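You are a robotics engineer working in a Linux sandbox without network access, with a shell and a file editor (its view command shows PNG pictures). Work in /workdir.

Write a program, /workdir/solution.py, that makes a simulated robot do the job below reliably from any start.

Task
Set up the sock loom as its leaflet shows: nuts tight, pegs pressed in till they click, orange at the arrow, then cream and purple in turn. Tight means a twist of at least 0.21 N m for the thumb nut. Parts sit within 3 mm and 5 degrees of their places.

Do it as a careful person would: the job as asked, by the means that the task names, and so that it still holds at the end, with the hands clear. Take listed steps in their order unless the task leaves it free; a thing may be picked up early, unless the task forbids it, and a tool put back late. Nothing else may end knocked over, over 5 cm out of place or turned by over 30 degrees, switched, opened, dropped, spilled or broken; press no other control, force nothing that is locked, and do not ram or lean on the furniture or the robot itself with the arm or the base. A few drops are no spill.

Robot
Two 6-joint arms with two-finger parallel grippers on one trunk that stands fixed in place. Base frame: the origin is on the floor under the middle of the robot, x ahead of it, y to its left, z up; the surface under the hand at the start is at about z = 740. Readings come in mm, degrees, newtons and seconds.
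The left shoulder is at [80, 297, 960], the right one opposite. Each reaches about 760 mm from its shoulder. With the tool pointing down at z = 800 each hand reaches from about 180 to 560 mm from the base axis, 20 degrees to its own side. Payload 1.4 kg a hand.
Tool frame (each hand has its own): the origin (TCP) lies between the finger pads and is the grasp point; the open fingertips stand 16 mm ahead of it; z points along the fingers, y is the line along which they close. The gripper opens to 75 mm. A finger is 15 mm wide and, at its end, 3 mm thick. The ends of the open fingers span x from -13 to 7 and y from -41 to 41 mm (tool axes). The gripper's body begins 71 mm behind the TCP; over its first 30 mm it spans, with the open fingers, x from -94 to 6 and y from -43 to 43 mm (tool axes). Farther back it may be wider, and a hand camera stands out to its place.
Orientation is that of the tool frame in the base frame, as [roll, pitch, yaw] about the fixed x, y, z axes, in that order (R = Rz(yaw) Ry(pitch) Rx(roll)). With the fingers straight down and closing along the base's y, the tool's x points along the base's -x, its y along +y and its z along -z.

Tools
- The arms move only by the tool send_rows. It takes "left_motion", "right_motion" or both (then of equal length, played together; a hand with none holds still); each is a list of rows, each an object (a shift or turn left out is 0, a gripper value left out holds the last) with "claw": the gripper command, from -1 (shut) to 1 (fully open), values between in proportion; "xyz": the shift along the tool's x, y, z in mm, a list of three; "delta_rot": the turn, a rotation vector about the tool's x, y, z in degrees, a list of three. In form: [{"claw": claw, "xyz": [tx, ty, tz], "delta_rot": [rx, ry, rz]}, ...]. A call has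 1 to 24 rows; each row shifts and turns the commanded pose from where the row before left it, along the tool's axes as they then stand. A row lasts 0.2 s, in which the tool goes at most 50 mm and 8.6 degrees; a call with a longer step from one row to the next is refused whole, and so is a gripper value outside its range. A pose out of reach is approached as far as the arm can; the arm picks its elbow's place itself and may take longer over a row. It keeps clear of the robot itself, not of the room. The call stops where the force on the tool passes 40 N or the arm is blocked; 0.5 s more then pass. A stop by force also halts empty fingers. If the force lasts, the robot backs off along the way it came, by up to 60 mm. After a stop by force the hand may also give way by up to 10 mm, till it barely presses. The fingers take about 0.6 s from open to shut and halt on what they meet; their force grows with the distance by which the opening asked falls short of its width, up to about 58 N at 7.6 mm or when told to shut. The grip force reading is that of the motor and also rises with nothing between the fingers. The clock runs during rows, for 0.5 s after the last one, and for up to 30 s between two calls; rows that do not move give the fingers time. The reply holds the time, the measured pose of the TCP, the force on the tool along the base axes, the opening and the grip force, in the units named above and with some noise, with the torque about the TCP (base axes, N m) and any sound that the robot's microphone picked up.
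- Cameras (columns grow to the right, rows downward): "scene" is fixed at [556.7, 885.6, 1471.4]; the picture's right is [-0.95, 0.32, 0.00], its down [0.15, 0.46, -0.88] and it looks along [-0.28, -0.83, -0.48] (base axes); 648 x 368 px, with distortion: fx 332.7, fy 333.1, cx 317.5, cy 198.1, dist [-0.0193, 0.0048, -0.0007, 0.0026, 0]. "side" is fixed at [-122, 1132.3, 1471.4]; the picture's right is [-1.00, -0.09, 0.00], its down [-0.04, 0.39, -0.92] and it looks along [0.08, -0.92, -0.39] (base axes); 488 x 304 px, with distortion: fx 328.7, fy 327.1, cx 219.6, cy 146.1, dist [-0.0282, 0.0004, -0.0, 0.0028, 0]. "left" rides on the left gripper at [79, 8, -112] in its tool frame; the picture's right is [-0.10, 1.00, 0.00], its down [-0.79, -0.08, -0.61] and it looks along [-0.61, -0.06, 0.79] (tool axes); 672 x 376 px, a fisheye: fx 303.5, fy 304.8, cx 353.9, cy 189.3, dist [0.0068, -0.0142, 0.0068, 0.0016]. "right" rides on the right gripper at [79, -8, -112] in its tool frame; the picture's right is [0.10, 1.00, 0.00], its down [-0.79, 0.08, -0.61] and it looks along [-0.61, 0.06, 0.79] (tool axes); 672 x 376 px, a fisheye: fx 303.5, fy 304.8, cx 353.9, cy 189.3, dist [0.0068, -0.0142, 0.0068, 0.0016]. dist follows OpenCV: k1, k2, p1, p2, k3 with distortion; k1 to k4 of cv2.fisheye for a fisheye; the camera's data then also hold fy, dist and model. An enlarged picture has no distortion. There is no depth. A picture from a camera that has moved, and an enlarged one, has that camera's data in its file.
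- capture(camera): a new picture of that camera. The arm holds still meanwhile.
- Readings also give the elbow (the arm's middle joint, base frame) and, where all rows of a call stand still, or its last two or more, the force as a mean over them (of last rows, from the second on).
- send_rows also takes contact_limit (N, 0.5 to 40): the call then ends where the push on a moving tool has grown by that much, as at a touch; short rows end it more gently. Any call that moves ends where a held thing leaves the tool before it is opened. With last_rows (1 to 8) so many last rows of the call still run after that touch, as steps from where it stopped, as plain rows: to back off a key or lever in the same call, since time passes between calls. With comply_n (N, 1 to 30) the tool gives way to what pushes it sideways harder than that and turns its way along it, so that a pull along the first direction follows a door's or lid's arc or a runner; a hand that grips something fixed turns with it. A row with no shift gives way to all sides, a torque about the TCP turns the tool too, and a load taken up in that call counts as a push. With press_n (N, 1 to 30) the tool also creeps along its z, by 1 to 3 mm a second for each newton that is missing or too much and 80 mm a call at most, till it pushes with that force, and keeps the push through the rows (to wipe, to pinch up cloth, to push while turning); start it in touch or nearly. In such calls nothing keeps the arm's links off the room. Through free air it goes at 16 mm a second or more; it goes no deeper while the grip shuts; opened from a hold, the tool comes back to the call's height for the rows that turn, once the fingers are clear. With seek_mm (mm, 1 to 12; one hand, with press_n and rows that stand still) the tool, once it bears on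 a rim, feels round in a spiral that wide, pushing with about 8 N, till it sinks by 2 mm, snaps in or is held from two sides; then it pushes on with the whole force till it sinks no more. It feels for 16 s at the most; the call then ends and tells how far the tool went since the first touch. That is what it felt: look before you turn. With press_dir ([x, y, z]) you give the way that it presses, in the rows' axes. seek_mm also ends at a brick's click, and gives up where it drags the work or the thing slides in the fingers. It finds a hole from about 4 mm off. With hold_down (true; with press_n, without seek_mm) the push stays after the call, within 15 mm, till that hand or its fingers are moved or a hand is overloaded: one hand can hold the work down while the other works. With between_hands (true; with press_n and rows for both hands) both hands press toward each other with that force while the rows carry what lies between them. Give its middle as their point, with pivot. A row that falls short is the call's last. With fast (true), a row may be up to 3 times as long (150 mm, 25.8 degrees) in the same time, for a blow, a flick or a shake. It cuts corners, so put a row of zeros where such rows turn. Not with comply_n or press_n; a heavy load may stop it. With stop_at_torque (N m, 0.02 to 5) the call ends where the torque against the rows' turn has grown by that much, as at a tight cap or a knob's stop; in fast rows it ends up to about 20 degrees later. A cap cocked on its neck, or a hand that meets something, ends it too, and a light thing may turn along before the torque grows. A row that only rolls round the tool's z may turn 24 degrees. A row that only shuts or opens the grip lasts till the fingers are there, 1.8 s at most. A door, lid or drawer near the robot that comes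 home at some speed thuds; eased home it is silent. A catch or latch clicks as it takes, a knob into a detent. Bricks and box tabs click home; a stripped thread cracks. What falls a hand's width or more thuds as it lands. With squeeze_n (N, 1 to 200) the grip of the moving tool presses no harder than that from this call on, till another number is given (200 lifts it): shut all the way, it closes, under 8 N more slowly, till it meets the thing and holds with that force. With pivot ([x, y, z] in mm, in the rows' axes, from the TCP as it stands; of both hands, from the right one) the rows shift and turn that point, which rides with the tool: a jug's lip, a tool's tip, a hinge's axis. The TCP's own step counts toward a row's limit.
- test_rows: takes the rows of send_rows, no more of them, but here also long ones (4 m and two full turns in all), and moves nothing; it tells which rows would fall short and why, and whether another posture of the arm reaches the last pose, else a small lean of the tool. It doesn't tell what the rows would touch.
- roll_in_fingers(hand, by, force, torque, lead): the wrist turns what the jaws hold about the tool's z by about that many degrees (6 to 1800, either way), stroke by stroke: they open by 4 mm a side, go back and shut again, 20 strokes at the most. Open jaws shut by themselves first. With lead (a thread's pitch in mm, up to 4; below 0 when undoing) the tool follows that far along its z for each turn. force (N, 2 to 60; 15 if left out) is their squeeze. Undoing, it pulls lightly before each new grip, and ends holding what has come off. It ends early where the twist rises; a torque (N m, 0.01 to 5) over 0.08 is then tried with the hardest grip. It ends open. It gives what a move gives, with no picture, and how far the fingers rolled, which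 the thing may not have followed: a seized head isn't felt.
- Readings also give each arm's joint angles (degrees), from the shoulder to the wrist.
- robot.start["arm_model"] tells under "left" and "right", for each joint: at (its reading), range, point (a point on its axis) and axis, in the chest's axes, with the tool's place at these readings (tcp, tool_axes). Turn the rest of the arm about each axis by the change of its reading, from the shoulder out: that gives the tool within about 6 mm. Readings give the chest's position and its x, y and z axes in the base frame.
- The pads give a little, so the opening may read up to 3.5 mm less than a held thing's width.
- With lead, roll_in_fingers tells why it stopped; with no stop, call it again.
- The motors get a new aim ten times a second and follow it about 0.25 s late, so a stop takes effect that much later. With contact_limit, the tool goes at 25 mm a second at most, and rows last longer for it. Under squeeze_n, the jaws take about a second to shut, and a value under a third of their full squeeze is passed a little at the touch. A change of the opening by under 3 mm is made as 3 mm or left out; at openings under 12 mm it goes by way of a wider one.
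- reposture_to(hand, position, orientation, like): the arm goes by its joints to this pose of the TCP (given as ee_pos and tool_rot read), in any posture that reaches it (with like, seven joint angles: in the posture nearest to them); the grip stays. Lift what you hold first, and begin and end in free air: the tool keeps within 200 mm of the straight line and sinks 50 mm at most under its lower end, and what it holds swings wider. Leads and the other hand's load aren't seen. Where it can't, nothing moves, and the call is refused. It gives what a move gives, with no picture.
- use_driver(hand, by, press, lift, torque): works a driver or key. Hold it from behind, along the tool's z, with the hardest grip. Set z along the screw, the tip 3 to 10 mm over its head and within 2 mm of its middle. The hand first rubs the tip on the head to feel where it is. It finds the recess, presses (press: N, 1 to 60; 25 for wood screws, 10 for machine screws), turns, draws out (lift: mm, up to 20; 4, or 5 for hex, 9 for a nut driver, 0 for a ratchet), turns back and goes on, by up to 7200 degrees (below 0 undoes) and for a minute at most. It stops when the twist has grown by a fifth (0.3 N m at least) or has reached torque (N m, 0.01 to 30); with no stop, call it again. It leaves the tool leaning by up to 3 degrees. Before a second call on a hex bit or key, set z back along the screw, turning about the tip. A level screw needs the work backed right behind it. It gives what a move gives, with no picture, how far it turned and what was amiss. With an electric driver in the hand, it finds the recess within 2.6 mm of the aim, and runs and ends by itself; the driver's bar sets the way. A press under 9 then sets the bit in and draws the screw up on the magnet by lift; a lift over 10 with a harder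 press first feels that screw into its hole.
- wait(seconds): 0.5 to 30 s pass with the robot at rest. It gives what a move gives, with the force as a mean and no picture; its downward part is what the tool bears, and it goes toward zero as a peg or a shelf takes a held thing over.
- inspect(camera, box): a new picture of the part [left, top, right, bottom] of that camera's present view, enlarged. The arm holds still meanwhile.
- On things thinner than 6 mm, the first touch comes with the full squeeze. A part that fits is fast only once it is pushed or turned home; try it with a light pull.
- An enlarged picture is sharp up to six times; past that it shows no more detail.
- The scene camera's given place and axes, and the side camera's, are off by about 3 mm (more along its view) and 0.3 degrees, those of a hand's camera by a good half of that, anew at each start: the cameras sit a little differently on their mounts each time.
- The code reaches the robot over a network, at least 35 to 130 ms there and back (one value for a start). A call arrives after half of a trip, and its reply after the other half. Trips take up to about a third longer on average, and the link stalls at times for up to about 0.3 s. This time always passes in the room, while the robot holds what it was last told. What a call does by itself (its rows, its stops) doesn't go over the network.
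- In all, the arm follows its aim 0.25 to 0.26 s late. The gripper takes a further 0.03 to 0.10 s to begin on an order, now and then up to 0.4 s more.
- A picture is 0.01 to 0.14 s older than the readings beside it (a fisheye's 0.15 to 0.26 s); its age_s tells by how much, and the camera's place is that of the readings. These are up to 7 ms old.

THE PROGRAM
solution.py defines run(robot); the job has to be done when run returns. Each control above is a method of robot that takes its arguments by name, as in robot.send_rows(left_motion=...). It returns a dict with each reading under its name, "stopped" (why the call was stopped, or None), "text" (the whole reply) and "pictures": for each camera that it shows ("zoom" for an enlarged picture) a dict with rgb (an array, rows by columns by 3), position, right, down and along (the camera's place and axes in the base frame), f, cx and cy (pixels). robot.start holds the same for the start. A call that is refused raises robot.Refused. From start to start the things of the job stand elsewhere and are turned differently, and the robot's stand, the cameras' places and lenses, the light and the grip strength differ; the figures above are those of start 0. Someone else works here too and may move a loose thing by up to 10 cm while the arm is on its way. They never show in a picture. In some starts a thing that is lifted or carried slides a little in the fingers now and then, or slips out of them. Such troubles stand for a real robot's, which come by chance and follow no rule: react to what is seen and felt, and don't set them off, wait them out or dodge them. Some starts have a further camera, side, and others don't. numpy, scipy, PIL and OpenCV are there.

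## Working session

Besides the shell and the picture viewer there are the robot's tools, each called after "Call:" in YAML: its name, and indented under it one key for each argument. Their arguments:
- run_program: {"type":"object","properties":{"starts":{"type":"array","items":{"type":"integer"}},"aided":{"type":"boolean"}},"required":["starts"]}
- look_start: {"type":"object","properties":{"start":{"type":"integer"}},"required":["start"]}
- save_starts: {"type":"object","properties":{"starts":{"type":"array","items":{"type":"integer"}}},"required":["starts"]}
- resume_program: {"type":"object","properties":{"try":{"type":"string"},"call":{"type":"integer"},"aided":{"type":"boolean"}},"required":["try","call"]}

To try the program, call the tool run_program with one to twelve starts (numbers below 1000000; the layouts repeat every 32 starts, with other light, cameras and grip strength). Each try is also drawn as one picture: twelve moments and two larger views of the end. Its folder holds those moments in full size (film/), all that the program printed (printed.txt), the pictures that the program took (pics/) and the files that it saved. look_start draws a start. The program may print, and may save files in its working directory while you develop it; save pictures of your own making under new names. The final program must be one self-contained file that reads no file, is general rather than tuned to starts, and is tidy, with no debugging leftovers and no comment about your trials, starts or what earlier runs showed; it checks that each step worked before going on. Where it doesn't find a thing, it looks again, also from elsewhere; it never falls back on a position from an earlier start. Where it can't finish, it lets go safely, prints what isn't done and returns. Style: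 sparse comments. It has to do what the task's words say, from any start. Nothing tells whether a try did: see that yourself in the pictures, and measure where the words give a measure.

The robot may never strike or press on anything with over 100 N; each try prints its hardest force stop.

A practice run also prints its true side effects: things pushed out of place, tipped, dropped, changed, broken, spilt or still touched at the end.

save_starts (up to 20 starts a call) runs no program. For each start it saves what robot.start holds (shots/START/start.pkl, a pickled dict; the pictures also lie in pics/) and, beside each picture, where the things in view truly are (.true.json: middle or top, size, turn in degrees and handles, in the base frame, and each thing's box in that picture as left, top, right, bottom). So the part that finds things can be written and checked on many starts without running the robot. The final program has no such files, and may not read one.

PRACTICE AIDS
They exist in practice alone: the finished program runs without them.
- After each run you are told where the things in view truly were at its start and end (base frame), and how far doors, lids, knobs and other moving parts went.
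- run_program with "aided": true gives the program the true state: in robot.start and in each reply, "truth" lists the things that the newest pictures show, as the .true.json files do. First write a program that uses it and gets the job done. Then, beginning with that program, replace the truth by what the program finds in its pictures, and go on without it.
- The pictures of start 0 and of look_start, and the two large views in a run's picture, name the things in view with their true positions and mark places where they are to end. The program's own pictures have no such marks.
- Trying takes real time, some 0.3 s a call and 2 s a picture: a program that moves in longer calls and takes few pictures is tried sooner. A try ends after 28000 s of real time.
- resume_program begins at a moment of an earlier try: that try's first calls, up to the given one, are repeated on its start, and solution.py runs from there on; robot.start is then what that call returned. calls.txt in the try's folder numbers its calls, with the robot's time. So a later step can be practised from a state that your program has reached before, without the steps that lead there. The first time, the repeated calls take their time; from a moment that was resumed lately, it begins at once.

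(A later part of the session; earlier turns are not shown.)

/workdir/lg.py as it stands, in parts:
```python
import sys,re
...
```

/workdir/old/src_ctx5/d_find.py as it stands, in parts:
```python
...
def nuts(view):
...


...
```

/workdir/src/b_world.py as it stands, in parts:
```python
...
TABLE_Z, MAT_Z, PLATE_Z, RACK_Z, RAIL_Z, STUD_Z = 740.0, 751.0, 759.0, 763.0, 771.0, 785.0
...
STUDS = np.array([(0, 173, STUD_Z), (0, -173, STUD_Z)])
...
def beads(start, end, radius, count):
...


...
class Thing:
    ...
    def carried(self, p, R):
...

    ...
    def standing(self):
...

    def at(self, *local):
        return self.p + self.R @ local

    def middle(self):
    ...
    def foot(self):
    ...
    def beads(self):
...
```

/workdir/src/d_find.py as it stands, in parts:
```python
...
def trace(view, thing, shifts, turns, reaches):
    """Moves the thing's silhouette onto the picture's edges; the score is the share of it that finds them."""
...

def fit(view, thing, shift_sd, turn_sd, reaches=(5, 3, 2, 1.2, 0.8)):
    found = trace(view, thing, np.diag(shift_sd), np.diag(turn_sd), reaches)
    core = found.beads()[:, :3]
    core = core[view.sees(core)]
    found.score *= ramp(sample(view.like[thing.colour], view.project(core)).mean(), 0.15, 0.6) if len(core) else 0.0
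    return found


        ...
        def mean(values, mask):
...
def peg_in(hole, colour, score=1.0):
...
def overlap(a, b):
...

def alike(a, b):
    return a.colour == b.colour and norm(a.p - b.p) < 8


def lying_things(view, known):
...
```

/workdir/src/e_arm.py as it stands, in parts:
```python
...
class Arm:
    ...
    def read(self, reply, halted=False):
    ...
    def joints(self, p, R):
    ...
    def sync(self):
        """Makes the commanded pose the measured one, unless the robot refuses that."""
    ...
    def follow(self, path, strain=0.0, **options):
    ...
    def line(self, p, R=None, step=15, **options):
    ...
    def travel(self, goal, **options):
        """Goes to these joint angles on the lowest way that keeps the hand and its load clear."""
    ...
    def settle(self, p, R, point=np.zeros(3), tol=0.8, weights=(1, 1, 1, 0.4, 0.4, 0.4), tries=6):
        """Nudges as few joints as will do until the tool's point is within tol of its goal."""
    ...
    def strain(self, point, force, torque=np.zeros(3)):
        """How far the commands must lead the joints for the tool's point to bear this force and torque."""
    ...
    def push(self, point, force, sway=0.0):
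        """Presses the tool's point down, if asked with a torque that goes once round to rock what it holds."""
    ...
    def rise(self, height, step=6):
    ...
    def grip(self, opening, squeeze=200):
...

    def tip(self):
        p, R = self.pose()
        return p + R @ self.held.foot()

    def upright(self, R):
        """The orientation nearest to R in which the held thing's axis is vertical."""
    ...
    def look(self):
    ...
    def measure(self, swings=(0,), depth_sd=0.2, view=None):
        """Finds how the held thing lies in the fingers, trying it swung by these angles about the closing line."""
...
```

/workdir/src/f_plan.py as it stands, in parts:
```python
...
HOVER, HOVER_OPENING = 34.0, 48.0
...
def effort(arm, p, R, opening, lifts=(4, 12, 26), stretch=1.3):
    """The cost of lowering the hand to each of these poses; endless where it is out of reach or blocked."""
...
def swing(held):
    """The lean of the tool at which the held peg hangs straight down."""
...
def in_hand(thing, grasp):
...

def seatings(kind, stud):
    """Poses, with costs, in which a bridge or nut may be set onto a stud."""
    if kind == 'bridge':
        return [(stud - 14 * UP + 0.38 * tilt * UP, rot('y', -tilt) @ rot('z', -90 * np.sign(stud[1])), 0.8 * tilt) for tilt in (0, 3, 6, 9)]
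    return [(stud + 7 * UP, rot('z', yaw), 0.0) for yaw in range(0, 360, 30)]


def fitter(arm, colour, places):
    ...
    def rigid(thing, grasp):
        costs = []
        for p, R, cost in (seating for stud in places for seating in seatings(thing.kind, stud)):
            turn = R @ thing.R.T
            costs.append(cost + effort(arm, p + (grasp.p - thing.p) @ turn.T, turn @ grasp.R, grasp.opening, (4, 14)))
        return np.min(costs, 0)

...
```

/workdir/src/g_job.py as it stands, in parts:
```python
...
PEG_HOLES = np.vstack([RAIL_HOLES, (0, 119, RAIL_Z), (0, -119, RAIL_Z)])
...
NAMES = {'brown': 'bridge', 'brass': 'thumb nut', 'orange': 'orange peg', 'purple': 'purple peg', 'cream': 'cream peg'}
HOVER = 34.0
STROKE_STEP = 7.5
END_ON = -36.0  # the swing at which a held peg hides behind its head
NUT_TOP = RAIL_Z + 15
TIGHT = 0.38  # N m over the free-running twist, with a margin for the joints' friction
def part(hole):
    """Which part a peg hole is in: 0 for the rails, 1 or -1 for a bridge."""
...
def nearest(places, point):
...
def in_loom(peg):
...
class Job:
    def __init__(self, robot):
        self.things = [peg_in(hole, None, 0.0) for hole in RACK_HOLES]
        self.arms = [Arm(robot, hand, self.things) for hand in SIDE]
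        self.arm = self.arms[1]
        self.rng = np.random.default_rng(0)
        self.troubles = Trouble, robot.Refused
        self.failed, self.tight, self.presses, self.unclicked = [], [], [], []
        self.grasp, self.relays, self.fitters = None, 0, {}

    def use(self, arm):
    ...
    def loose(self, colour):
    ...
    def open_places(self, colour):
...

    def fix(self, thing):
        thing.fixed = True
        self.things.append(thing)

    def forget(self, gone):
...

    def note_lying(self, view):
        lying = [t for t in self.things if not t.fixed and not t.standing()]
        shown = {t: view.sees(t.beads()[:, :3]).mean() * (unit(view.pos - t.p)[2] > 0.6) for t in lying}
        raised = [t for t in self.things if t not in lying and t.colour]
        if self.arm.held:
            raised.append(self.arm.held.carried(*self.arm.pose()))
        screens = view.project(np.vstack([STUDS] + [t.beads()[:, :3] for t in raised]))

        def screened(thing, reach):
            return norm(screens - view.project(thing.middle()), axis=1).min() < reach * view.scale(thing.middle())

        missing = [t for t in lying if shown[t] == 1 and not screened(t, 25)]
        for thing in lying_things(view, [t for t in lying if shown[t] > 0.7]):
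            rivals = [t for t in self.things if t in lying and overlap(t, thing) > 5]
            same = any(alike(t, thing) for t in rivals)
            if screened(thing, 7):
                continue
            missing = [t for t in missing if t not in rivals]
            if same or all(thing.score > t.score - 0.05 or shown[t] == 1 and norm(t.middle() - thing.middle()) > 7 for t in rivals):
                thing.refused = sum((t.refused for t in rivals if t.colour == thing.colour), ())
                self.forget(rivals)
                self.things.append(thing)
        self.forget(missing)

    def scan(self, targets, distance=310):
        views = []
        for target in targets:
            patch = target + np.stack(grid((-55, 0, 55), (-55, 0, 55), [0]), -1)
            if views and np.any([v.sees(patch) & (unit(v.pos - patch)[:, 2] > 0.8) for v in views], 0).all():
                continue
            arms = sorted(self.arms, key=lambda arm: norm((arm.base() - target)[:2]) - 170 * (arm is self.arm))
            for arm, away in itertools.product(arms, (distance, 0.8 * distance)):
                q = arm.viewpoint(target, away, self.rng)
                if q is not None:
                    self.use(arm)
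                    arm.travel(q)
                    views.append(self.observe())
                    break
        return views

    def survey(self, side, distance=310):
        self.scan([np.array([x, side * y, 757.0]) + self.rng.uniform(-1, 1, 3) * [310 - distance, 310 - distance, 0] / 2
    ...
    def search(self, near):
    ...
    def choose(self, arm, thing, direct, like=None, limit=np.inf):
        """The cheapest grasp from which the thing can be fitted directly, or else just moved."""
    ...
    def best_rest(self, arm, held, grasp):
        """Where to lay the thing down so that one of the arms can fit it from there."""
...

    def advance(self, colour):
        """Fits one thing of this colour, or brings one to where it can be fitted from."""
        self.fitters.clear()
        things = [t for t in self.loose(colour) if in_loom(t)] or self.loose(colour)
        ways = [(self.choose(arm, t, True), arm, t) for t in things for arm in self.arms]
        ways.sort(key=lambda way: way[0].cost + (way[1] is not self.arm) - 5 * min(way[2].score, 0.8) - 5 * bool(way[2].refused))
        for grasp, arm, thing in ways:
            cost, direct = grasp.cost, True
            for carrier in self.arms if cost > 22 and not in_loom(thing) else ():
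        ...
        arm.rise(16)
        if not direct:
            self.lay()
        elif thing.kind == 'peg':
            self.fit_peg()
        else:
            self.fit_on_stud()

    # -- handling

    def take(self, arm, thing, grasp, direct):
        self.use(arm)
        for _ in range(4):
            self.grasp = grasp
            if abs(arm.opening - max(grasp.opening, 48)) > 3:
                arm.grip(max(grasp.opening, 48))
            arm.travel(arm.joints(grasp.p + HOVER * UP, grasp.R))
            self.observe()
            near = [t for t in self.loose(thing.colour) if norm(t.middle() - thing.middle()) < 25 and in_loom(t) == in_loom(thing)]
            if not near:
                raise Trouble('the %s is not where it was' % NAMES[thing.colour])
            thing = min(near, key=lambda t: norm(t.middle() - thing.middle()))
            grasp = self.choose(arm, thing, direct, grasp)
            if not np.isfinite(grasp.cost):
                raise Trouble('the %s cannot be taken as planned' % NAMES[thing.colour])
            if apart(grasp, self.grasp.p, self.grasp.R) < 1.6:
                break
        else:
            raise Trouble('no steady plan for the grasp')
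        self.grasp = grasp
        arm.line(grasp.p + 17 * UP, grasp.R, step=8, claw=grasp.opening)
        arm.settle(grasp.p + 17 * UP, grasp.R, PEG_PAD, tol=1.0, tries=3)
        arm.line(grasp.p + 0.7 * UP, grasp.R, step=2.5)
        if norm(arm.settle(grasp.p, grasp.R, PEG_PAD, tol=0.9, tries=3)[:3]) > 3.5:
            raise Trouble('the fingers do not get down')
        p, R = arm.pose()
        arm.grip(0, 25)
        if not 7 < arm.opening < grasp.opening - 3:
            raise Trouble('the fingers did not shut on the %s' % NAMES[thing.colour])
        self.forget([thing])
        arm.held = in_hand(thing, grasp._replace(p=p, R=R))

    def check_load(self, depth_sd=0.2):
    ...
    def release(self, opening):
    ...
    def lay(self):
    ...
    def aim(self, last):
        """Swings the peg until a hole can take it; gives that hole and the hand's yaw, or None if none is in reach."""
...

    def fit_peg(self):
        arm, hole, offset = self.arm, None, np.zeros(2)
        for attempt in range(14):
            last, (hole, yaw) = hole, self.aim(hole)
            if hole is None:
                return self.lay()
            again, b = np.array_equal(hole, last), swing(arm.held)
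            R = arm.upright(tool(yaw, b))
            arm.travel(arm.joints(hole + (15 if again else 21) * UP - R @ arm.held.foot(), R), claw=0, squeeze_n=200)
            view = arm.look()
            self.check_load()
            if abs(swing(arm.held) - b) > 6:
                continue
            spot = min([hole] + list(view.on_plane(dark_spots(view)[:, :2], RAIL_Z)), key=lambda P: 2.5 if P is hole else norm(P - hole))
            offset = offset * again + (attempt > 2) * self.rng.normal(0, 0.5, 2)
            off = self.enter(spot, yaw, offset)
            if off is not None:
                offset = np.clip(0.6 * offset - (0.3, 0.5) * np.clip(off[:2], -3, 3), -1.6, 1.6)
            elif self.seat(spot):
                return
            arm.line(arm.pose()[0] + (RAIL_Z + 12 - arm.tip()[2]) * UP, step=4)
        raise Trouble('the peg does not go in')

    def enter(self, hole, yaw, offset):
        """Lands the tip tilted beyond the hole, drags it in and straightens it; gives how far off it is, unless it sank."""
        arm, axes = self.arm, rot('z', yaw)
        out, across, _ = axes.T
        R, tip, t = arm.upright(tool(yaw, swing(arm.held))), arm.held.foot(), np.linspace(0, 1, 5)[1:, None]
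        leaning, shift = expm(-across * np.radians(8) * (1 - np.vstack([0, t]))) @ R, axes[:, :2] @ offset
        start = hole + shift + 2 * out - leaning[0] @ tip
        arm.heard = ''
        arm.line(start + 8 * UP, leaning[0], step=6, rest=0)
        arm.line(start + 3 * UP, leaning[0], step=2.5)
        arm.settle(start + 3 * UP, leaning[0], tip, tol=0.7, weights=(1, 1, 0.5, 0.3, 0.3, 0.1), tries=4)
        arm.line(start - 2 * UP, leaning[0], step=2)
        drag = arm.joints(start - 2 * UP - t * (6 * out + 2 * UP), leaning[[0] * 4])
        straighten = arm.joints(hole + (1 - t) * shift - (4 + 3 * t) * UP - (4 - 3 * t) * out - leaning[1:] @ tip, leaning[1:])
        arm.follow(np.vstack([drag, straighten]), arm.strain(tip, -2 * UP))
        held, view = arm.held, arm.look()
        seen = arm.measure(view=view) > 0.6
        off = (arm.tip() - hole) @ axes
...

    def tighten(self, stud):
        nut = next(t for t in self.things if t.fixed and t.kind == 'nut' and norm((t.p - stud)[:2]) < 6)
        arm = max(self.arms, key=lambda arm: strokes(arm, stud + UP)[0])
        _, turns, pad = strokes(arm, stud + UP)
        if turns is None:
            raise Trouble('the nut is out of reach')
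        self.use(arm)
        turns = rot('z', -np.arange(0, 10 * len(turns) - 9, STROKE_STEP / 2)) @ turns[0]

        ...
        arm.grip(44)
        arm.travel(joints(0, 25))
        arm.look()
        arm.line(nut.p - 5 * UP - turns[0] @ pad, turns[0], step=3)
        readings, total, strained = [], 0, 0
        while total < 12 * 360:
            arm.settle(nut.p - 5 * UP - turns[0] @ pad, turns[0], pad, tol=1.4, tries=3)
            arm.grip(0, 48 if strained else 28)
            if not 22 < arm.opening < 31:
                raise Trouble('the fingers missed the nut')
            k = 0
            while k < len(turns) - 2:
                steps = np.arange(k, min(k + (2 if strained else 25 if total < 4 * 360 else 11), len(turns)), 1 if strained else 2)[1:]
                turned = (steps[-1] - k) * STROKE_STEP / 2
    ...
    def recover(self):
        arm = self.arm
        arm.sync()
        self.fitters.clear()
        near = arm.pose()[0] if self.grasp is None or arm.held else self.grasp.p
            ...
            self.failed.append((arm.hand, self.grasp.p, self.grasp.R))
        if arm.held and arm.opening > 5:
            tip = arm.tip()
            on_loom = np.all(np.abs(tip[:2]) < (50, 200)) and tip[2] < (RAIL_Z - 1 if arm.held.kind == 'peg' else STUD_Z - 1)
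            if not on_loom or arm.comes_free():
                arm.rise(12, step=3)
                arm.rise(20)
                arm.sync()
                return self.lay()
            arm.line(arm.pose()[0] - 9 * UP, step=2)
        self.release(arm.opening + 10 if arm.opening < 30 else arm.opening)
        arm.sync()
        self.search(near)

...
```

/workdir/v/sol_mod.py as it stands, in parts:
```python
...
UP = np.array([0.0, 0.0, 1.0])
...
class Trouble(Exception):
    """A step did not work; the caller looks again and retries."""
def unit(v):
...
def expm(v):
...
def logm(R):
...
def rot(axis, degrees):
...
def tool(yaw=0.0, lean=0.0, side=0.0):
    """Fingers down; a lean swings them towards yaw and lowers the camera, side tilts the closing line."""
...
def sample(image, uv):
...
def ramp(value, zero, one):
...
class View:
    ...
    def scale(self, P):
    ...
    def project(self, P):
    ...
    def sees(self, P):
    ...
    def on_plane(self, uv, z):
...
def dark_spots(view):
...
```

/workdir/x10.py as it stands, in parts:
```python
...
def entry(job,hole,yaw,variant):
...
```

```bash
cd /workdir && python3 lg.py 026_start10 2300 2700 | cut -c1-330 | head -24; echo ------; python3 lg.py 026_start3 1280 1450 | cut -c1-330 | head; echo -----; python3 lg.py 026_start8 | grep -n -B3 -A3 -i "thud\|left the tool" | cut -c1-300 | head -50
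```

```text
t2310 PICK right cream [-126.8 -80.4 757.6] h-61 e-0 s0.84 yaw 119 lean -10 side -0 open 27 tw 0 cost 7.2 head v191 | got w 13.2 p [-1.4 0.5 11.3] b 80.2 side 0.3
swipe to 20.0 from 80 | wall [-134.1 -322.8 805.8] yaw -90 lean 40 side 0 gain -60 n 14 m.97(18,5)v193 m.95(18,5)v195 m.72(16,6)v196
enter [-33. 60.] yaw 34 q2 80 [0. 0.] seen [-0.9 -0.4 -1.3] miss m.95(18,6)v198 m.73(15,6)v199
enter [-33. 60.1] yaw 34 q2 80 [0.3 0.2] seen [3. 0.7 -2.5] IN
press F 16 depth -10.8 SNAP ()
t2398 CARRY right cream [-181.4 -314.9 757.8] h-116 e-1 s0.86 yaw -116 lean 6 side 0 open 19 tw 0 cost 1.3 v200 | got w 13.5 p [22.8 2.2 8.1] b -85.2 side 0.1
! t2423 heard: thud stopped in row 6 (right hand): the held thing left the tool; 
Trouble: stopped in row 6 (right hand): the held thing left the tool;  | recover t2423 [-181.9 -316.4 800.3] w 0.0 v201
! t2424 heard: thud
t2435 CARRY right cream [29.1 -241.1 757.1] h6 e1 s0.90 yaw 96 lean 5 side 1 open 67 tw 0 cost 1.9 v204 | got w 51.0 p [0. 19.3 10.7] b 88.6 side -89.1 | laid yaw 20 lean 20 side -0 [-153. -27.5 804.4]
t2481 PICK right cream [-158.1 -29.4 758. ] h-72 e-1 s0.78 yaw 108 lean -11 side -0 open 27 tw 0 cost 7.8 head v207 | got w 13.2 p [-0.5 -0.3 11.5] b 80.2 side 0.2
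swipe to 25.0 from 80 | wall [-36.3 122.7 813.8] yaw 90 lean 45 side 0 gain -55 n 13 m.95(19,-4)v209 m.97(19,-4)v211 m.76(16,-4)v212
enter [33. 0.] yaw 24 q2 68 [0. 0.] seen [3.3 -0.4 -2.6] miss m.95(18,-5)v214 m.72(16,-4)v215
enter [32.9 -0. ] yaw 24 q2 67 [-0.9 0.2] seen [3.3 0.4 -2.8] miss m.95(18,-5)v217 m.84(17,-5)v218
enter [32.8 -0. ] yaw 24 q2 67 [-1.4 -0.1] seen [-2.3 -1.3 -1.4] miss m.95(17,-5)v220 m.70(14,-5)v221
enter [32.9 -0. ] yaw 24 q2 64 [-0.5 0.7] seen [3.8 0.2 -3.5] miss m.95(17,-5)v223 m.75(15,-5)v224
enter [33. 0.1] yaw 24 q2 65 [-1.2 0.5] seen [-0.2 0.6 -1.6] miss m.95(17,-5)v226 m.68(17,-5)v227
enter [33.1 0. ] yaw 24 q2 65 [-1.2 -0.2] seen [0.4 0.1 -4.3] IN
press F 16 depth -10.8 SNAP ()
t2629 CARRY right cream [47.4 -348.4 758.1] h-179 e-2 s0.71 yaw -89 lean 40 side -2 open 67 tw 0 cost 4.4 v228 | got w 51.0 p [4.6 19.9 10.5] b 133.8 side -89.7 | laid yaw -20 lean 21 side 0 [-147. -189.9 807.4]
t2670 PICK right cream [-116.3 -202. 758.1] h-110 e-1 s0.84 yaw 70 lean -6 side -0 open 27 tw 0 cost 8.9 head v231 | got w 13.2 p [-2. -1. 10.8] b 84.6 side -0.0
swipe to 30.0 from 85 | wall [-108.6 -325.1 805.5] yaw -90 lean 45 side 0 gain -55 n 12 m.95(24,-5)v233 m.95(24,-5)v235 m.72(17,-5)v236
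enter [32.9 60. ] yaw 30 q2 68 [0. 0.] seen [-0.3 0.1 -9.5] miss m.95(22,-6)v238 m.76(16,-5)v239
enter [32.9 60. ] yaw 30 q2 63 [-0.9 -0. ] seen [-0. 0.4 -9.6] miss m.95(21,-6)v241 m.71(16,-6)v242
------
t1297 PICK right orange [-168.4 136.4 757.7] h100 e-1 s0.79 yaw -80 lean -11 side -0 open 27 tw 0 cost 7.1 head v97
Trouble: the fingers do not get down | recover t1321 [-171.1 110.8 768. ] w 27.0 v98
t1336 PICK right orange [-169.3 136.2 757.9] h96 e-1 s0.60 yaw 96 lean 31 side 0 open 27 tw 0 cost 8.2 head v101 | got w 13.6 p [1.3 -1.9 11.6] b -60.3 side 0.1
swipe to 20.0 from -60 | wall [-152.1 -284. 808.7] yaw 0 lean -10 side 0 gain 72 n 16
! t1367 stopped in row 9 (right hand): the held thing left the tool; 
Trouble: stopped in row 9 (right hand): the held thing left the tool;  | recover t1367 [-136.1 -147.7 817.6] w 0.0 v102
t1413 survey {'brown': 0, 'brass': 0, 'orange': 1, 'purple': 7, 'cream': 8, None: 0} v113
t1413 PICK right orange [-112.9 -65.5 757.8] h53 e-1 s0.56 yaw 53 lean 31 side 0 open 27 tw 0 cost 8.2 head v113 | got w 13.0 p [-1.4 -1.8 13.3] b -60.5 side 0.1
swipe to 20.0 from -61 | wall [-154.5 -284.1 810.8] yaw 0 lean -10 side 0 gain 73 n 16 m.97(15,1)v115 m.91(12,1)v117 m.83(16,1)v118
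enter [-32.8 90. ] yaw 24 q2 65 [0. 0.] seen [-1.5 -0.3 -0.6] miss m.91(13,1)v120 m.86(16,1)v121
-----
```

```bash
cd /workdir && python3 lg.py 026_start8 | cut -c1-250 | grep -n "Trouble\|survey\|STUCK\|END\|Not done" | head -30; python3 lg.py 026_start8 | cut -c1-330 | tail -32
```

```text
1:t72 survey {'brown': 1, 'brass': 2, 'orange': 0, 'purple': 0, 'cream': 8, None: 8} v16
2:t120 survey {'brown': 2, 'brass': 2, 'orange': 1, 'purple': 7, 'cream': 8, None: 0} v24
5:Trouble: the bridge does not go onto the stud | recover t318 [-3. 177.9 800.3] w 42.5 v39
12:Trouble: the thumb nut is not where it was | recover t751 [-138.4 -16.8 803.7] w 48.4 v57
21:press F 25 depth -6.2 STUCK ()
29:Trouble: the fingers do not get down | recover t1266 [-40.1 94.6 812.9] w 23.0 v84
60:press F 16 depth -5.8 STUCK ()
67:Trouble: the purple peg cannot be taken as planned | recover t1852 [-1.9 246. 806.7] w 47.6 v151
70:Trouble: the fingers do not get down | recover t1937 [-159.2 68.6 769. ] w 26.5 v158
72:Trouble: the fingers do not get down | recover t1969 [-169.2 67.4 767.8] w 26.5 v162
76:press F 31 depth -1.3 STUCK ()
78:Trouble: the purple peg is not where it was | recover t2060 [32.7 -90.7 853.4] w 48.0 v172
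83:press F 31 depth -0.9 STUCK ()
85:Trouble: the purple peg is not where it was | recover t2206 [29.6 -88.2 852.5] w 47.6 v185
93:Trouble: the purple peg is not where it was | recover t2351 [4. 247.3 800.3] w 67.1 v201
99:t2530 survey {'brown': 0, 'brass': 0, 'orange': 0, 'purple': 0, 'cream': 8, None: 0} v221
100:t2577 survey {'brown': 0, 'brass': 0, 'orange': 0, 'purple': 0, 'cream': 8, None: 0} v231
101:t2614 survey {'brown': 0, 'brass': 0, 'orange': 0, 'purple': 0, 'cream': 8, None: 0} v239
102:t2657 survey {'brown': 0, 'brass': 0, 'orange': 0, 'purple': 0, 'cream': 8, None: 0} v248
103:t2693 survey {'brown': 0, 'brass': 0, 'orange': 0, 'purple': 0, 'cream': 8, None: 0} v256
104:t2739 survey {'brown': 0, 'brass': 0, 'orange': 0, 'purple': 0, 'cream': 8, None: 0} v266
105:Not done: 1 x purple peg not fitted; 8 x cream peg not fitted
106:END t2744 open {'brown': 0, 'brass': 0, 'orange': 0, 'purple': 1, 'cream': 8} tight 2 fails 9 cpu 251 MB 402
press F 31 depth -1.3 STUCK ()
t2058 PICK right purple STAND [32.9 -90.1 790. ] h-180 e90 s0.50 yaw 15 lean 20 side 0 open 23 tw 0 cost 3.6 head v171
Trouble: the purple peg is not where it was | recover t2060 [32.7 -90.7 853.4] w 48.0 v172
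t2078 CARRY left purple [37.6 236. 758.1] h-150 e-2 s0.72 yaw 30 lean 33 side -0 open 19 tw 0 cost 6.3 v175 | got w 10.1 p [-10.6 0.4 20.5] b 124.9 side -0.0 | laid yaw -60 lean 35 side -0 [-151. 81. 804.9]
t2128 PICK right purple [-152.4 81.4 758.1] h120 e-0 s0.72 yaw -60 lean -10 side -0 open 27 tw 0 cost 8.0 head v178 | got w 13.3 p [0.4 0.8 12. ] b 80.2 side -0.2
swipe to 25.0 from 80 | wall [-35.3 -63.1 816.7] yaw 0 lean 40 side 0 gain -55 n 13 m.98(20,-6)v180 m.88(18,-5)v182 m.81(20,-5)v183
enter [32.9 -90. ] yaw 13 q2 60 [0. 0.] seen [-1.9 -1.8 -1.7] IN
press F 31 depth -0.9 STUCK ()
t2202 PICK right purple STAND [32.9 -90. 790. ] h-180 e90 s0.50 yaw -15 lean 20 side 0 open 23 tw 0 cost 4.9 head v184
Trouble: the purple peg is not where it was | recover t2206 [29.6 -88.2 852.5] w 47.6 v185
t2223 CARRY right purple [79.4 -90.5 758. ] h-93 e-2 s0.62 yaw -3 lean 35 side -2 open 67 tw 0 cost 2.1 v188 | got w 51.1 p [1.3 20. 10.9] b -76.0 side -88.9 | laid yaw -20 lean 21 side 1 [-149.8 -133.5 809.4]
t2263 PICK right purple [-155.2 -131.3 757.6] h-109 e-1 s0.76 yaw 71 lean -11 side -0 open 27 tw 0 cost 7.9 head v191 | got w 13.3 p [-1.2 0.1 11.4] b 80.4 side -0.2
swipe to 25.0 from 80 | wall [-36.1 -62.3 815.2] yaw 0 lean 40 side 0 gain -55 n 13 m.99(21,6)v193 m.98(21,6)v195 m.82(21,6)v196
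enter [32.9 -90. ] yaw 13 q2 67 [0. 0.] seen [-0.6 -1. -1.3] miss m.98(21,6)v198 m.86(20,6)v199
enter [33.2 -89.8] yaw 13 q2 66 [0.2 0.5] seen [1.5 -0.1 -3.3] IN
press F 12 depth -10.6 SNAP ()
t2340 CARRY left purple [3.5 244.7 757.9] h176 e-0 s0.85 yaw -94 lean 30 side -0 open 67 tw 0 cost 3.3 v200
Trouble: the purple peg is not where it was | recover t2351 [4. 247.3 800.3] w 67.1 v201
t2367 CARRY left purple [1.2 244.7 757.9] h177 e-1 s0.50 yaw -93 lean 50 side -1 open 67 tw 0 cost 7.4 v204 | got w 51.1 p [4.6 18.6 8.9] b 127.9 side -89.2 | laid yaw 60 lean 20 side 1 [-152.4 137.9 804.9]
t2412 PICK right purple [-150.6 137.7 757.9] h-32 e-1 s0.68 yaw 148 lean -11 side -0 open 27 tw 0 cost 9.2 head v207 | got w 13.3 p [-1.8 2. 12.5] b 80.0 side 0.4
swipe to 30.0 from 80 | wall [-37.9 -64.2 814.8] yaw 0 lean 45 side 0 gain -50 n 11 m.98(24,6)v209 m.97(24,6)v211 m.83(22,6)v212
enter [32.9 -30. ] yaw 20 q2 68 [0. 0.] seen [2.7 -0.1 -3.9] IN
press F 16 depth -10.1 SNAP ()
t2530 survey {'brown': 0, 'brass': 0, 'orange': 0, 'purple': 0, 'cream': 8, None: 0} v221
t2577 survey {'brown': 0, 'brass': 0, 'orange': 0, 'purple': 0, 'cream': 8, None: 0} v231
t2614 survey {'brown': 0, 'brass': 0, 'orange': 0, 'purple': 0, 'cream': 8, None: 0} v239
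t2657 survey {'brown': 0, 'brass': 0, 'orange': 0, 'purple': 0, 'cream': 8, None: 0} v248
t2693 survey {'brown': 0, 'brass': 0, 'orange': 0, 'purple': 0, 'cream': 8, None: 0} v256
t2739 survey {'brown': 0, 'brass': 0, 'orange': 0, 'purple': 0, 'cream': 8, None: 0} v266
Not done: 1 x purple peg not fitted; 8 x cream peg not fitted
END t2744 open {'brown': 0, 'brass': 0, 'orange': 0, 'purple': 1, 'cream': 8} tight 2 fails 9 cpu 251 MB 402
```

```bash
cd /workdir && ls runs/026_start8 | head -20; ls runs/026_start8/film | head -20; cat runs/026_start8/printed.txt | tail -30
```

```text
after.pkl
calls.txt
film
film.png
log.txt
pics
printed.txt
solution.py
views.pkl
00_0s.png
01_52s.png
02_153s.png
03_237s.png
04_371s.png
05_706s.png
06_875s.png
07_1202s.png
08_1482s.png
09_1822s.png
10_2485s.png
11_2744s.png
```

View /workdir/runs/026_start8/film.png

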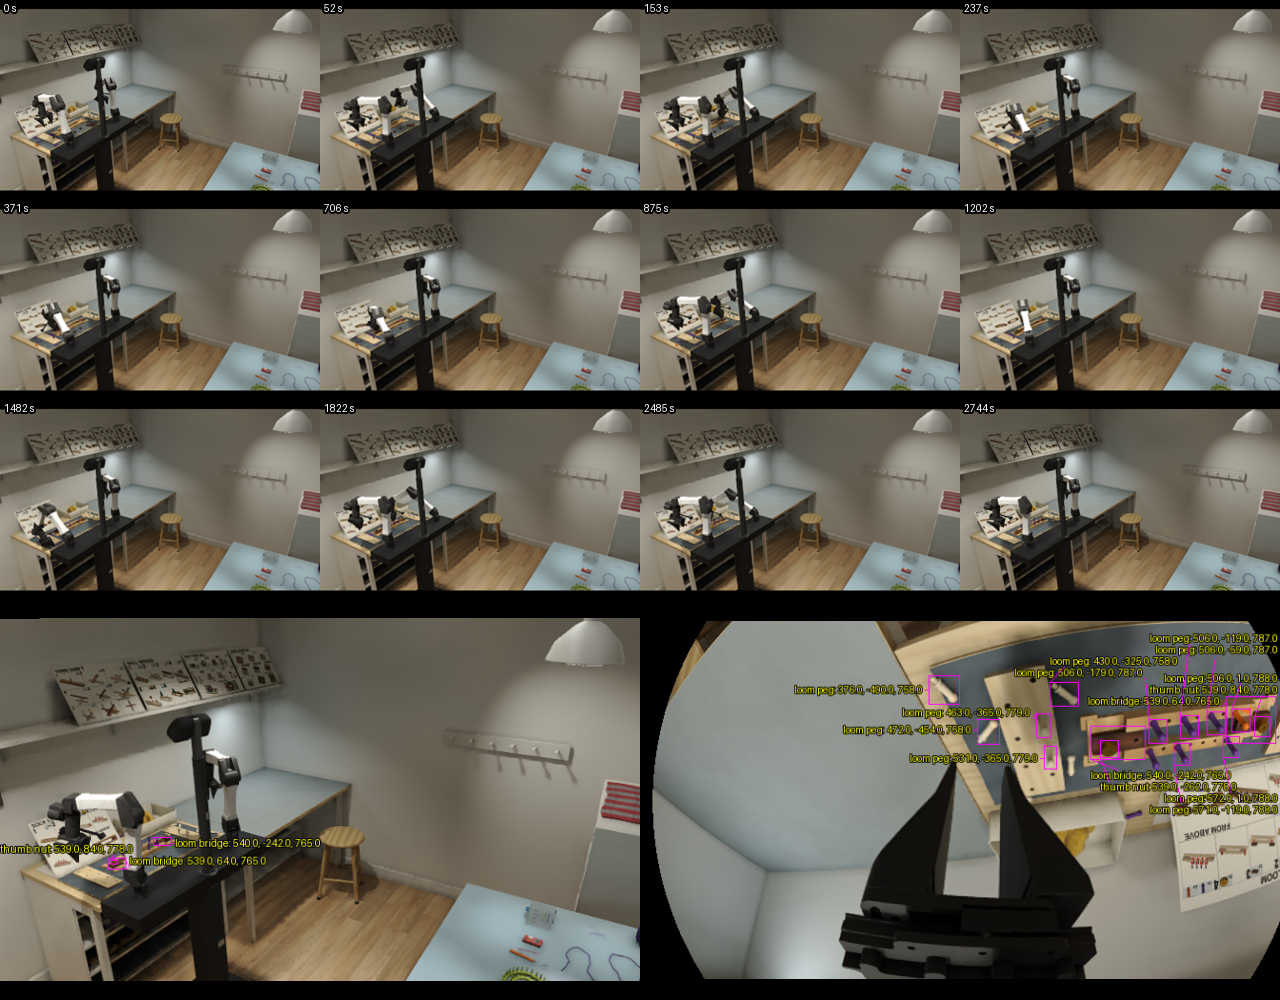

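```bash
cd /workdir
python3 - <<'E'
import re
def sub(path, old, new, count=1):
    s=open(path).read(); assert s.count(old)>=1, (path, old[:60]); open(path,'w').write(s.replace(old,new,count))

# ---- find
sub('src/d_find.py','''def alike(a, b):''','''def cover(view, thing, others):
    """The share of the thing that lies in line with the others in this view."""
    spheres = np.vstack([np.zeros((0, 4))] + [t.beads() for t in others])
    off = norm(np.cross(unit(thing.beads()[:, None, :3] - view.pos), spheres[:, :3] - view.pos), axis=2)
    return np.any(off < spheres[:, 3] + 1, 1).mean()


def alike(a, b):''')
sub('src/d_find.py','''def fit(view, thing, shift_sd, turn_sd, reaches=(5, 3, 2, 1.2, 0.8)):
    found = trace(view, thing, np.diag(shift_sd), np.diag(turn_sd), reaches)
    core = found.beads()[:, :3]
    core = core[view.sees(core)]
    found.score *= ramp(sample(view.like[thing.colour], view.project(core)).mean(), 0.15, 0.6) if len(core) else 0.0
    return found
''','''def coloured(view, thing):
    core = thing.beads()[:, :3]
    core = core[view.sees(core)]
    return ramp(sample(view.like[thing.colour], view.project(core)).mean(), 0.15, 0.6) if len(core) else 0.0


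def fit(view, thing, shift_sd, turn_sd, reaches=(5, 3, 2, 1.2, 0.8)):
    found = trace(view, thing, np.diag(shift_sd), np.diag(turn_sd), reaches)
    found.score *= coloured(view, found)
    return found
''')

# ---- arm
sub('src/e_arm.py','''    def tip(self):''','''    def draws_out(self, squeeze):
        """Lifts with a grip too light to lift the loom; tells whether the held thing came along."""
        width, (p, R) = self.opening, self.pose()
        self.grip(0, squeeze)
        for _ in range(2):
            with contextlib.suppress(Trouble):
                self.line(p + 26 * UP, R, step=2)
                break
        self.grip(0, 15)
        return self.opening > width - 2

    def tip(self):''')

# ---- plan
sub('src/f_plan.py','''def seatings(kind, stud):
    """Poses, with costs, in which a bridge or nut may be set onto a stud."""
    if kind == 'bridge':
        return [(stud - 14 * UP + 0.38 * tilt * UP, rot('y', -tilt) @ rot('z', -90 * np.sign(stud[1])), 0.8 * tilt) for tilt in (0, 3, 6, 9)]
    return [(stud + 7 * UP, rot('z', yaw), 0.0) for yaw in range(0, 360, 30)]
''','''def seated(colour, spot):
    if colour == 'brown':
        return Thing('bridge', colour, spot - 14 * UP, rot('z', -90 * np.sign(spot[1])))
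    return Thing('nut', colour, spot + 7.5 * UP, np.eye(3)) if colour == 'brass' else peg_in(spot, colour)


def seatings(colour, stud):
    """Poses in which a bridge or nut is set onto a stud. A bridge goes in with its near edge first, which also saves reach."""
    thing = seated(colour, stud)
    if thing.kind == 'bridge':
        return [(thing.p + 1.5 * UP, rot('y', -4) @ thing.R)]
    return [(thing.p, rot('z', yaw)) for yaw in range(0, 360, 30)]
''')
sub('src/f_plan.py','''        for p, R, cost in (seating for stud in places for seating in seatings(thing.kind, stud)):
            turn = R @ thing.R.T
            costs.append(cost + effort(''','''        for p, R in (seating for stud in places for seating in seatings(colour, stud)):
            turn = R @ thing.R.T
            costs.append(effort(''')

# ---- job
J='src/g_job.py'
sub(J,'HOVER = 34.0\n','')
sub(J,'''NUT_TOP =''','''LIGHT = {'peg': 4, 'bridge': 8, 'nut': 8}  # N of squeeze with which a stuck thing slips before the loom lifts
NUT_TOP =''')
sub(J,"self.troubles = Trouble, robot.Refused","self.troubles = Trouble, robot.Refused, ValueError, cv2.error")
sub(J,'''    def fix(self, thing):''','''    def lying(self):
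        return [t for t in self.things if not t.fixed and not t.standing()]

    def beside(self, others, gap):
        """Other things that lie this near to these."""
        return [t for t in self.lying() if t not in others and self.open_places(t.colour) and any(overlap(t, other) > -gap for other in others)]

    def fix(self, thing):''')
s=open(J).read()
def swap(s, start, end, new):
    a=s.index(start); b=s.index(end,a); return s[:a]+new+s[b:]
s=swap(s,'    def note_lying(','    def scan(','''    def note_lying(self, view):
        lying = self.lying()
        shown = {t: view.sees(t.beads()[:, :3]).mean() * (unit(view.pos - t.p)[2] > 0.6) for t in lying}
        raised = [t for t in self.things if t not in lying and not 0 < t.score < 0.45]
        if self.arm.held:
            raised.append(self.arm.held.carried(*self.arm.pose()))
        screens = view.project(np.vstack([STUDS] + [t.beads()[:, :3] for t in raised if t.colour]))

        def screened(thing, reach):
            return norm(screens - view.project(thing.middle()), axis=1).min() < reach * view.scale(thing.middle())

        missing = [t for t in lying if shown[t] == 1 and not screened(t, 25)]
        for thing in lying_things(view, [t for t in lying if shown[t] > 0.7]):
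            mirage = cover(view, thing, [t for t in raised if t.colour in (None, thing.colour)]) > 0.4
            if mirage or screened(thing, 7) or any(overlap(t, thing) > 5 for t in raised if t.fixed):
                continue
            rivals = [t for t in self.things if t in lying and overlap(t, thing) > 5]
            same = [t.trust for t in rivals if alike(t, thing)]
            missing = [t for t in missing if t not in rivals]
            if same or all(thing.score > t.score - 0.05 or shown[t] == 1 and norm(t.middle() - thing.middle()) > 7 for t in rivals):
                thing.trust = min(3, 1 + max(same, default=0))
                thing.refused = sum((t.refused for t in rivals if t.colour == thing.colour), ())
                self.forget(rivals)
                self.things.append(thing)
        for thing in missing:
            thing.trust -= 1 if coloured(view, thing) > 0.6 else 3
        self.forget([t for t in missing if t.trust < 1])

''')
s=swap(s,'    def advance(','    # -- handling','''    def plan(self, things, to_fit):
        """A good way to take one of these things: the arm, the thing, the grasp and whether it is fitted from that."""
        def rank(way):
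            grasp, arm, thing = way
            return grasp.cost + (arm is not self.arm) - 5 * min(thing.score, 0.8) - 5 * bool(thing.refused) + 3 * thing.doubtful()

        self.fitters.clear()
        for grasp, arm, thing in sorted([(self.choose(arm, t, to_fit), arm, t) for t in things for arm in self.arms], key=rank):
            cost, direct = grasp.cost, to_fit
            for carrier in self.arms if to_fit and cost > 22 and not in_loom(thing) else ():
                carry = self.choose(carrier, thing, False)
                if carry.cost + 12 < cost:
                    total = carry.cost + self.best_rest(carrier, in_hand(thing, carry), carry)[0] + 6 + 5 * self.relays
                    if total < cost:
                        cost, grasp, arm, direct = total, carry, carrier, False
            if np.isfinite(cost):
                return arm, thing, grasp, direct
        return None

    def advance(self, colour):
        """Fits one thing of this colour, brings one to where it can be fitted from, or clears the way for one."""
        things = [t for t in self.loose(colour) if in_loom(t)] or self.loose(colour)
        seats = [seated(colour, spot) for spot in self.open_places(colour)]
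        blockers = self.beside(seats, 2)
        for daring, choice in ((0, blockers), (1.5, blockers), (0, things), (1.5, things), (0, self.beside(things + seats, 20)), (3, things)):
            for arm in self.arms:
                arm.daring = daring
            way = self.plan(choice, choice is things)
            if way:
                break
        else:
            self.forget([t for t in things if t.score < 0.6 or t.doubtful()] or things)
            raise Trouble('no %s can be taken' % NAMES[colour])
        arm, thing, grasp, direct = way
        self.take(arm, thing, grasp, direct)
        self.relays = 0 if direct else self.relays + 1
        if in_loom(thing):
            arm.heard = ''
            arm.grip(0)
            if self.seat(nearest(PEG_HOLES, thing.p)):
                return
        else:
            arm.rise(14, step=4)
            arm.rise(16)
        if not direct:
            self.lay()
        elif thing.kind == 'peg':
            self.fit_peg()
        else:
            self.fit_on_stud()

''')
s=s.replace('''        self.use(arm)
        for _ in range(4):
            self.grasp = grasp
            if abs(arm.opening - max(grasp.opening, 48)) > 3:
                arm.grip(max(grasp.opening, 48))
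''','''        self.use(arm)
        arm.sync()
        for _ in range(4):
            self.grasp = grasp
            if abs(arm.opening - max(grasp.opening, HOVER_OPENING)) > 3:
                arm.grip(max(grasp.opening, HOVER_OPENING))
''')
s=s.replace('''            if not near:
                raise Trouble('the %s is not where it was' % NAMES[thing.colour])
            thing = min(near, key=lambda t: norm(t.middle() - thing.middle()))
''','''            if near:
                thing = min(near, key=lambda t: norm(t.middle() - thing.middle()))
            if not near or thing.doubtful():
                self.forget([thing])
                raise Trouble('the %s is not where it was' % NAMES[thing.colour])
''')
s=s.replace('''        arm.grip(0, 25)
        if not 7 < arm.opening < grasp.opening - 3:
''','''        arm.grip(0, 18)
        if abs(arm.opening - grasp.width) > 1.7:
''')
s=swap(s,'    def fit_peg(','    def tighten(','''    def fit_peg(self):
        arm, hole, offset, slid = self.arm, None, np.zeros(2), bool(self.arm.held.refused)
        for attempt in range(18):
            last, (hole, yaw) = hole, self.aim(hole)
            if hole is None:
                return self.lay()
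            again, b = np.array_equal(hole, last), swing(arm.held)
            R = arm.upright(tool(yaw, b))
            arm.travel(arm.joints(hole + (15 if again else 21) * UP - R @ arm.held.foot(), R), claw=0, squeeze_n=200)
            view = arm.look()
            self.check_load(2.0 if slid else 0.2)
            if abs(swing(arm.held) - b) > 6:
                continue
            spot = min([hole] + list(view.on_plane(dark_spots(view)[:, :2], RAIL_Z)), key=lambda P: 2.5 if P is hole else norm(P - hole))
            offset = offset * again + (attempt > 2) * self.rng.normal(0, 0.5, 2)
            off = self.enter(spot, yaw, offset)
            slid = off is None
            if off is not None:
                offset = np.clip(0.6 * offset - (0.3, 0.5) * np.clip(off[:2], -3, 3), -1.6, 1.6)
                arm.rise(RAIL_Z + 12 - arm.tip()[2], step=4)
            elif self.seat(spot):
                return
        raise Trouble('the peg does not go in')

    def slide_in(self, mark, R, offset, way, tilt):
        """Lands the held thing tilted and short of the mark, drags it along way so that it dips in, and straightens it."""
        arm, t = self.arm, np.linspace(0, 1, 5)[1:, None]
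        tip, leaning = arm.held.foot(), expm(np.radians(tilt) * (1 - np.vstack([0, t]))) @ R
        start = mark + offset - 2 * way - leaning[0] @ tip
        arm.line(start + 8 * UP, leaning[0], step=6, rest=0)
        arm.line(start + 3 * UP, leaning[0], step=2.5)
        arm.settle(start + 3 * UP, leaning[0], tip, tol=0.7, weights=(1, 1, 0.5, 0.3, 0.3, 0.1), tries=4)
        arm.line(start - 2 * UP, leaning[0], step=2)
        drag = arm.joints(start - 2 * UP + t * (6 * way - 2 * UP), leaning[[0] * 4])
        straighten = arm.joints(mark + (1 - t) * offset - (4 + 3 * t) * UP + (4 - 3 * t) * way - leaning[1:] @ tip, leaning[1:])
        arm.follow(np.vstack([drag, straighten]), arm.strain(tip, -2 * UP))

    def enter(self, hole, yaw, offset):
        """Tries the peg's tip in the hole; gives how far off it is, unless it sank."""
        arm, axes = self.arm, rot('z', yaw)
        arm.heard = ''
        self.slide_in(hole, arm.upright(tool(yaw, swing(arm.held))), axes[:, :2] @ offset, -axes[:, 0], -8 * axes[:, 1])
        held, view = arm.held, arm.look()
        seen = arm.measure(view=view) > 0.6
        off = (arm.tip() - hole) @ axes
        arm.held = arm.held if off[2] > -5 else held
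        dipped = seen and off[2] < -1.7 and abs(off[1]) < 2 and -2 < off[0] < 4.5
        return None if 'snap' in arm.heard or dipped or off[2] < -7 and norm(off[:2]) < 3.5 else off

    def press(self, hole, forces, sway=0.0):
        """Pushes harder and harder until the peg clicks or strays; gives the depth of its tip once the push is off."""
        arm = self.arm
        tip, R, force = arm.held.foot(), arm.pose()[1], 0
        with contextlib.suppress(Trouble):
            for force in np.minimum(forces, 18 / np.abs(arm.strain(tip, UP)).max()) if 'snap' not in arm.heard else ():
                arm.push(tip, force, sway)
                off, tilt = arm.tip() - hole, norm(logm(arm.pose()[1] @ R.T))
                if 'snap' in arm.heard or tilt > 0.2 or norm(off[:2]) > 5 + force / 3 or off[2] < -16 - force / 2:
                    break
            arm.push(tip, force / 3)
        arm.push(tip, 0)
        return RAIL_Z - arm.tip()[2]

    def seat(self, hole):
        """Presses the peg home, or leaves it standing for a fresh grip. False if it has come out again."""
        arm, key = self.arm, tuple(nearest(PEG_HOLES, hole))
        depth = self.press(hole, (4, 8, 12, 16, 20))
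        if depth > 3 and 'snap' not in arm.heard:
            depth = self.press(hole, (14, 22, 31), 0.35)
        clicked = 'snap' in arm.heard
        self.presses += [key] * bool(depth > 7)
        hopeless = not clicked and depth > 7 and (self.presses.count(key) > 5 or len(arm.held.refused) > 4)
        if not clicked and not hopeless and arm.draws_out(LIGHT['peg']):
            arm.held.refused += (part(hole),) * bool(8 < depth < 14)
            self.presses = [other for other in self.presses if other != key]
            self.fitters.clear()
            return False
        peg = self.leave(hole, clicked or hopeless)
        self.unclicked += [peg] * hopeless
        self.release(25)
        return True

    def leave(self, hole, for_good):
        peg = peg_in(hole + 3 * UP * (not for_good), self.arm.held.colour, 0.5)
        peg.refused, peg.fixed = self.arm.held.refused, for_good
        self.things.append(peg)
        return peg

    def fit_on_stud(self):
        arm, kind, colour = self.arm, self.arm.held.kind, self.arm.held.colour
        arm.grip(0)
        self.check_load(2.0)
        studs, P, poses = zip(*[(stud, p, R) for stud in self.open_places(colour) for p, R in seatings(colour, stud)])
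        turned = np.array(poses) @ arm.held.R.T
        cost = effort(arm, P - turned @ arm.held.p, turned, self.grasp.opening, (4, 14))
        if not np.isfinite(cost.min()):
            raise Trouble('the %s cannot be brought to a stud' % kind)
        stud, pose, ahead = studs[cost.argmin()], poses[cost.argmin()], np.array([1.0, 0, 0])

        def hand(height, twist=3.0):
            R = rot('z', np.sign(stud[1]) * np.asarray(twist)) @ pose @ arm.held.R.T
            return stud + np.multiply.outer(height, UP) - R @ arm.held.foot(), R

        for attempt in range(24):
            if attempt % 3 == 0:
                arm.travel(arm.joints(*hand(14 if attempt else 20)))
                arm.look()
                self.check_load()
            aside = rot('z', 90 + 137.5 * attempt) @ ahead * 0.9 * np.sqrt(attempt % 12)
            self.slide_in(stud, hand(0)[1], aside, ahead, np.array([0, -3 if kind == 'bridge' else -7, 0]))
            if arm.tip()[2] < stud[2] - 4.5 and norm((arm.tip() - stud)[:2]) < 6:
                break
            arm.rise(stud[2] + 8 - arm.tip()[2], step=4)
        else:
            raise Trouble('the %s does not go onto the stud' % kind)
        if kind == 'bridge':
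            self.drop_between_rails(hand)
        arm.push(arm.held.foot(), 3)
        arm.push(arm.held.foot(), 0)
        self.fix(seated(colour, stud))
        self.release(self.grasp.opening)

    def drop_between_rails(self, hand):
        """Rests the bridge's high edge on the far rail and twists it off."""
        arm = self.arm
        for start, end in ((3, -2), (5, -3), (3, -5), (7, 0), (2, -7), (5, -5)):
            arm.line(*hand(-10, start), step=3)
            heights = np.r_[-12, -14, -16, [-17.5] * 7, -19, -20.5, -22, -23.5]
            twists = np.r_[[start] * 3, np.linspace(start, end, 7), np.linspace(end, (start + end) / 2, 4)]
            with contextlib.suppress(Trouble):
                arm.follow(arm.joints(*hand(heights, twists)), np.outer(ramp(heights, -11, -17), arm.strain(arm.held.foot(), -2 * UP)))
            if arm.tip()[2] < RAIL_Z - 6:
                return
        raise Trouble('the bridge does not go between the rails')

''')
s=s.replace('''            if not 22 < arm.opening < 31:
                raise''','''            if not 22 < arm.opening < 31:
                self.forget([nut] * (total == 0 and arm.opening < 10))
                raise''')
s=swap(s,'''        if arm.held and arm.opening > 5:
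            tip = arm.tip()''','''        arm.sync()
        self.search(near)''','''        if arm.held and arm.opening > 5:
            held = arm.held.carried(*arm.pose())
            on_loom = np.all(np.abs(held.foot()[:2]) < (50, 200)) and held.foot()[2] < (RAIL_Z if held.kind == 'peg' else STUD_Z) - 1
            if not on_loom or arm.draws_out(LIGHT[held.kind]):
                arm.rise(12, step=3)
                arm.rise(20)
                arm.sync()
                return self.lay()
            if in_loom(held):
                self.leave(nearest(PEG_HOLES, held.foot()), 'snap' in arm.heard)
        self.release(arm.opening if self.grasp is None else max(arm.opening, self.grasp.opening))
''')
open(J,'w').write(s)
sub('src/b_world.py','''    def at(self, *local):''','''    def doubtful(self):
        return self.trust < 2 and not self.standing()

    def at(self, *local):''')
E
grep -n "def recover" -A26 src/g_job.py
```

```text
516:    def recover(self):
517-        arm = self.arm
518-        arm.sync()
519-        self.fitters.clear()
520-        near = arm.pose()[0] if self.grasp is None or arm.held else self.grasp.p
521-        if self.grasp is not None:
522-            self.failed.append((arm.hand, self.grasp.p, self.grasp.R))
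523-        if arm.held and arm.opening > 5:
524-            held = arm.held.carried(*arm.pose())
525-            on_loom = np.all(np.abs(held.foot()[:2]) < (50, 200)) and held.foot()[2] < (RAIL_Z if held.kind == 'peg' else STUD_Z) - 1
526-            if not on_loom or arm.draws_out(LIGHT[held.kind]):
527-                arm.rise(12, step=3)
528-                arm.rise(20)
529-                arm.sync()
530-                return self.lay()
531-            if in_loom(held):
532-                self.leave(nearest(PEG_HOLES, held.foot()), 'snap' in arm.heard)
533-        self.release(arm.opening if self.grasp is None else max(arm.opening, self.grasp.opening))
534-        arm.sync()
535-        self.search(near)
536-
537-    def attempt(self, action, *arguments):
538-        """Runs one step, and after trouble gets the hand empty and clear again."""
539-        for step in [lambda: action(*arguments)] + [self.recover] * 4:
540-            try:
541-                step()
542-                break
```

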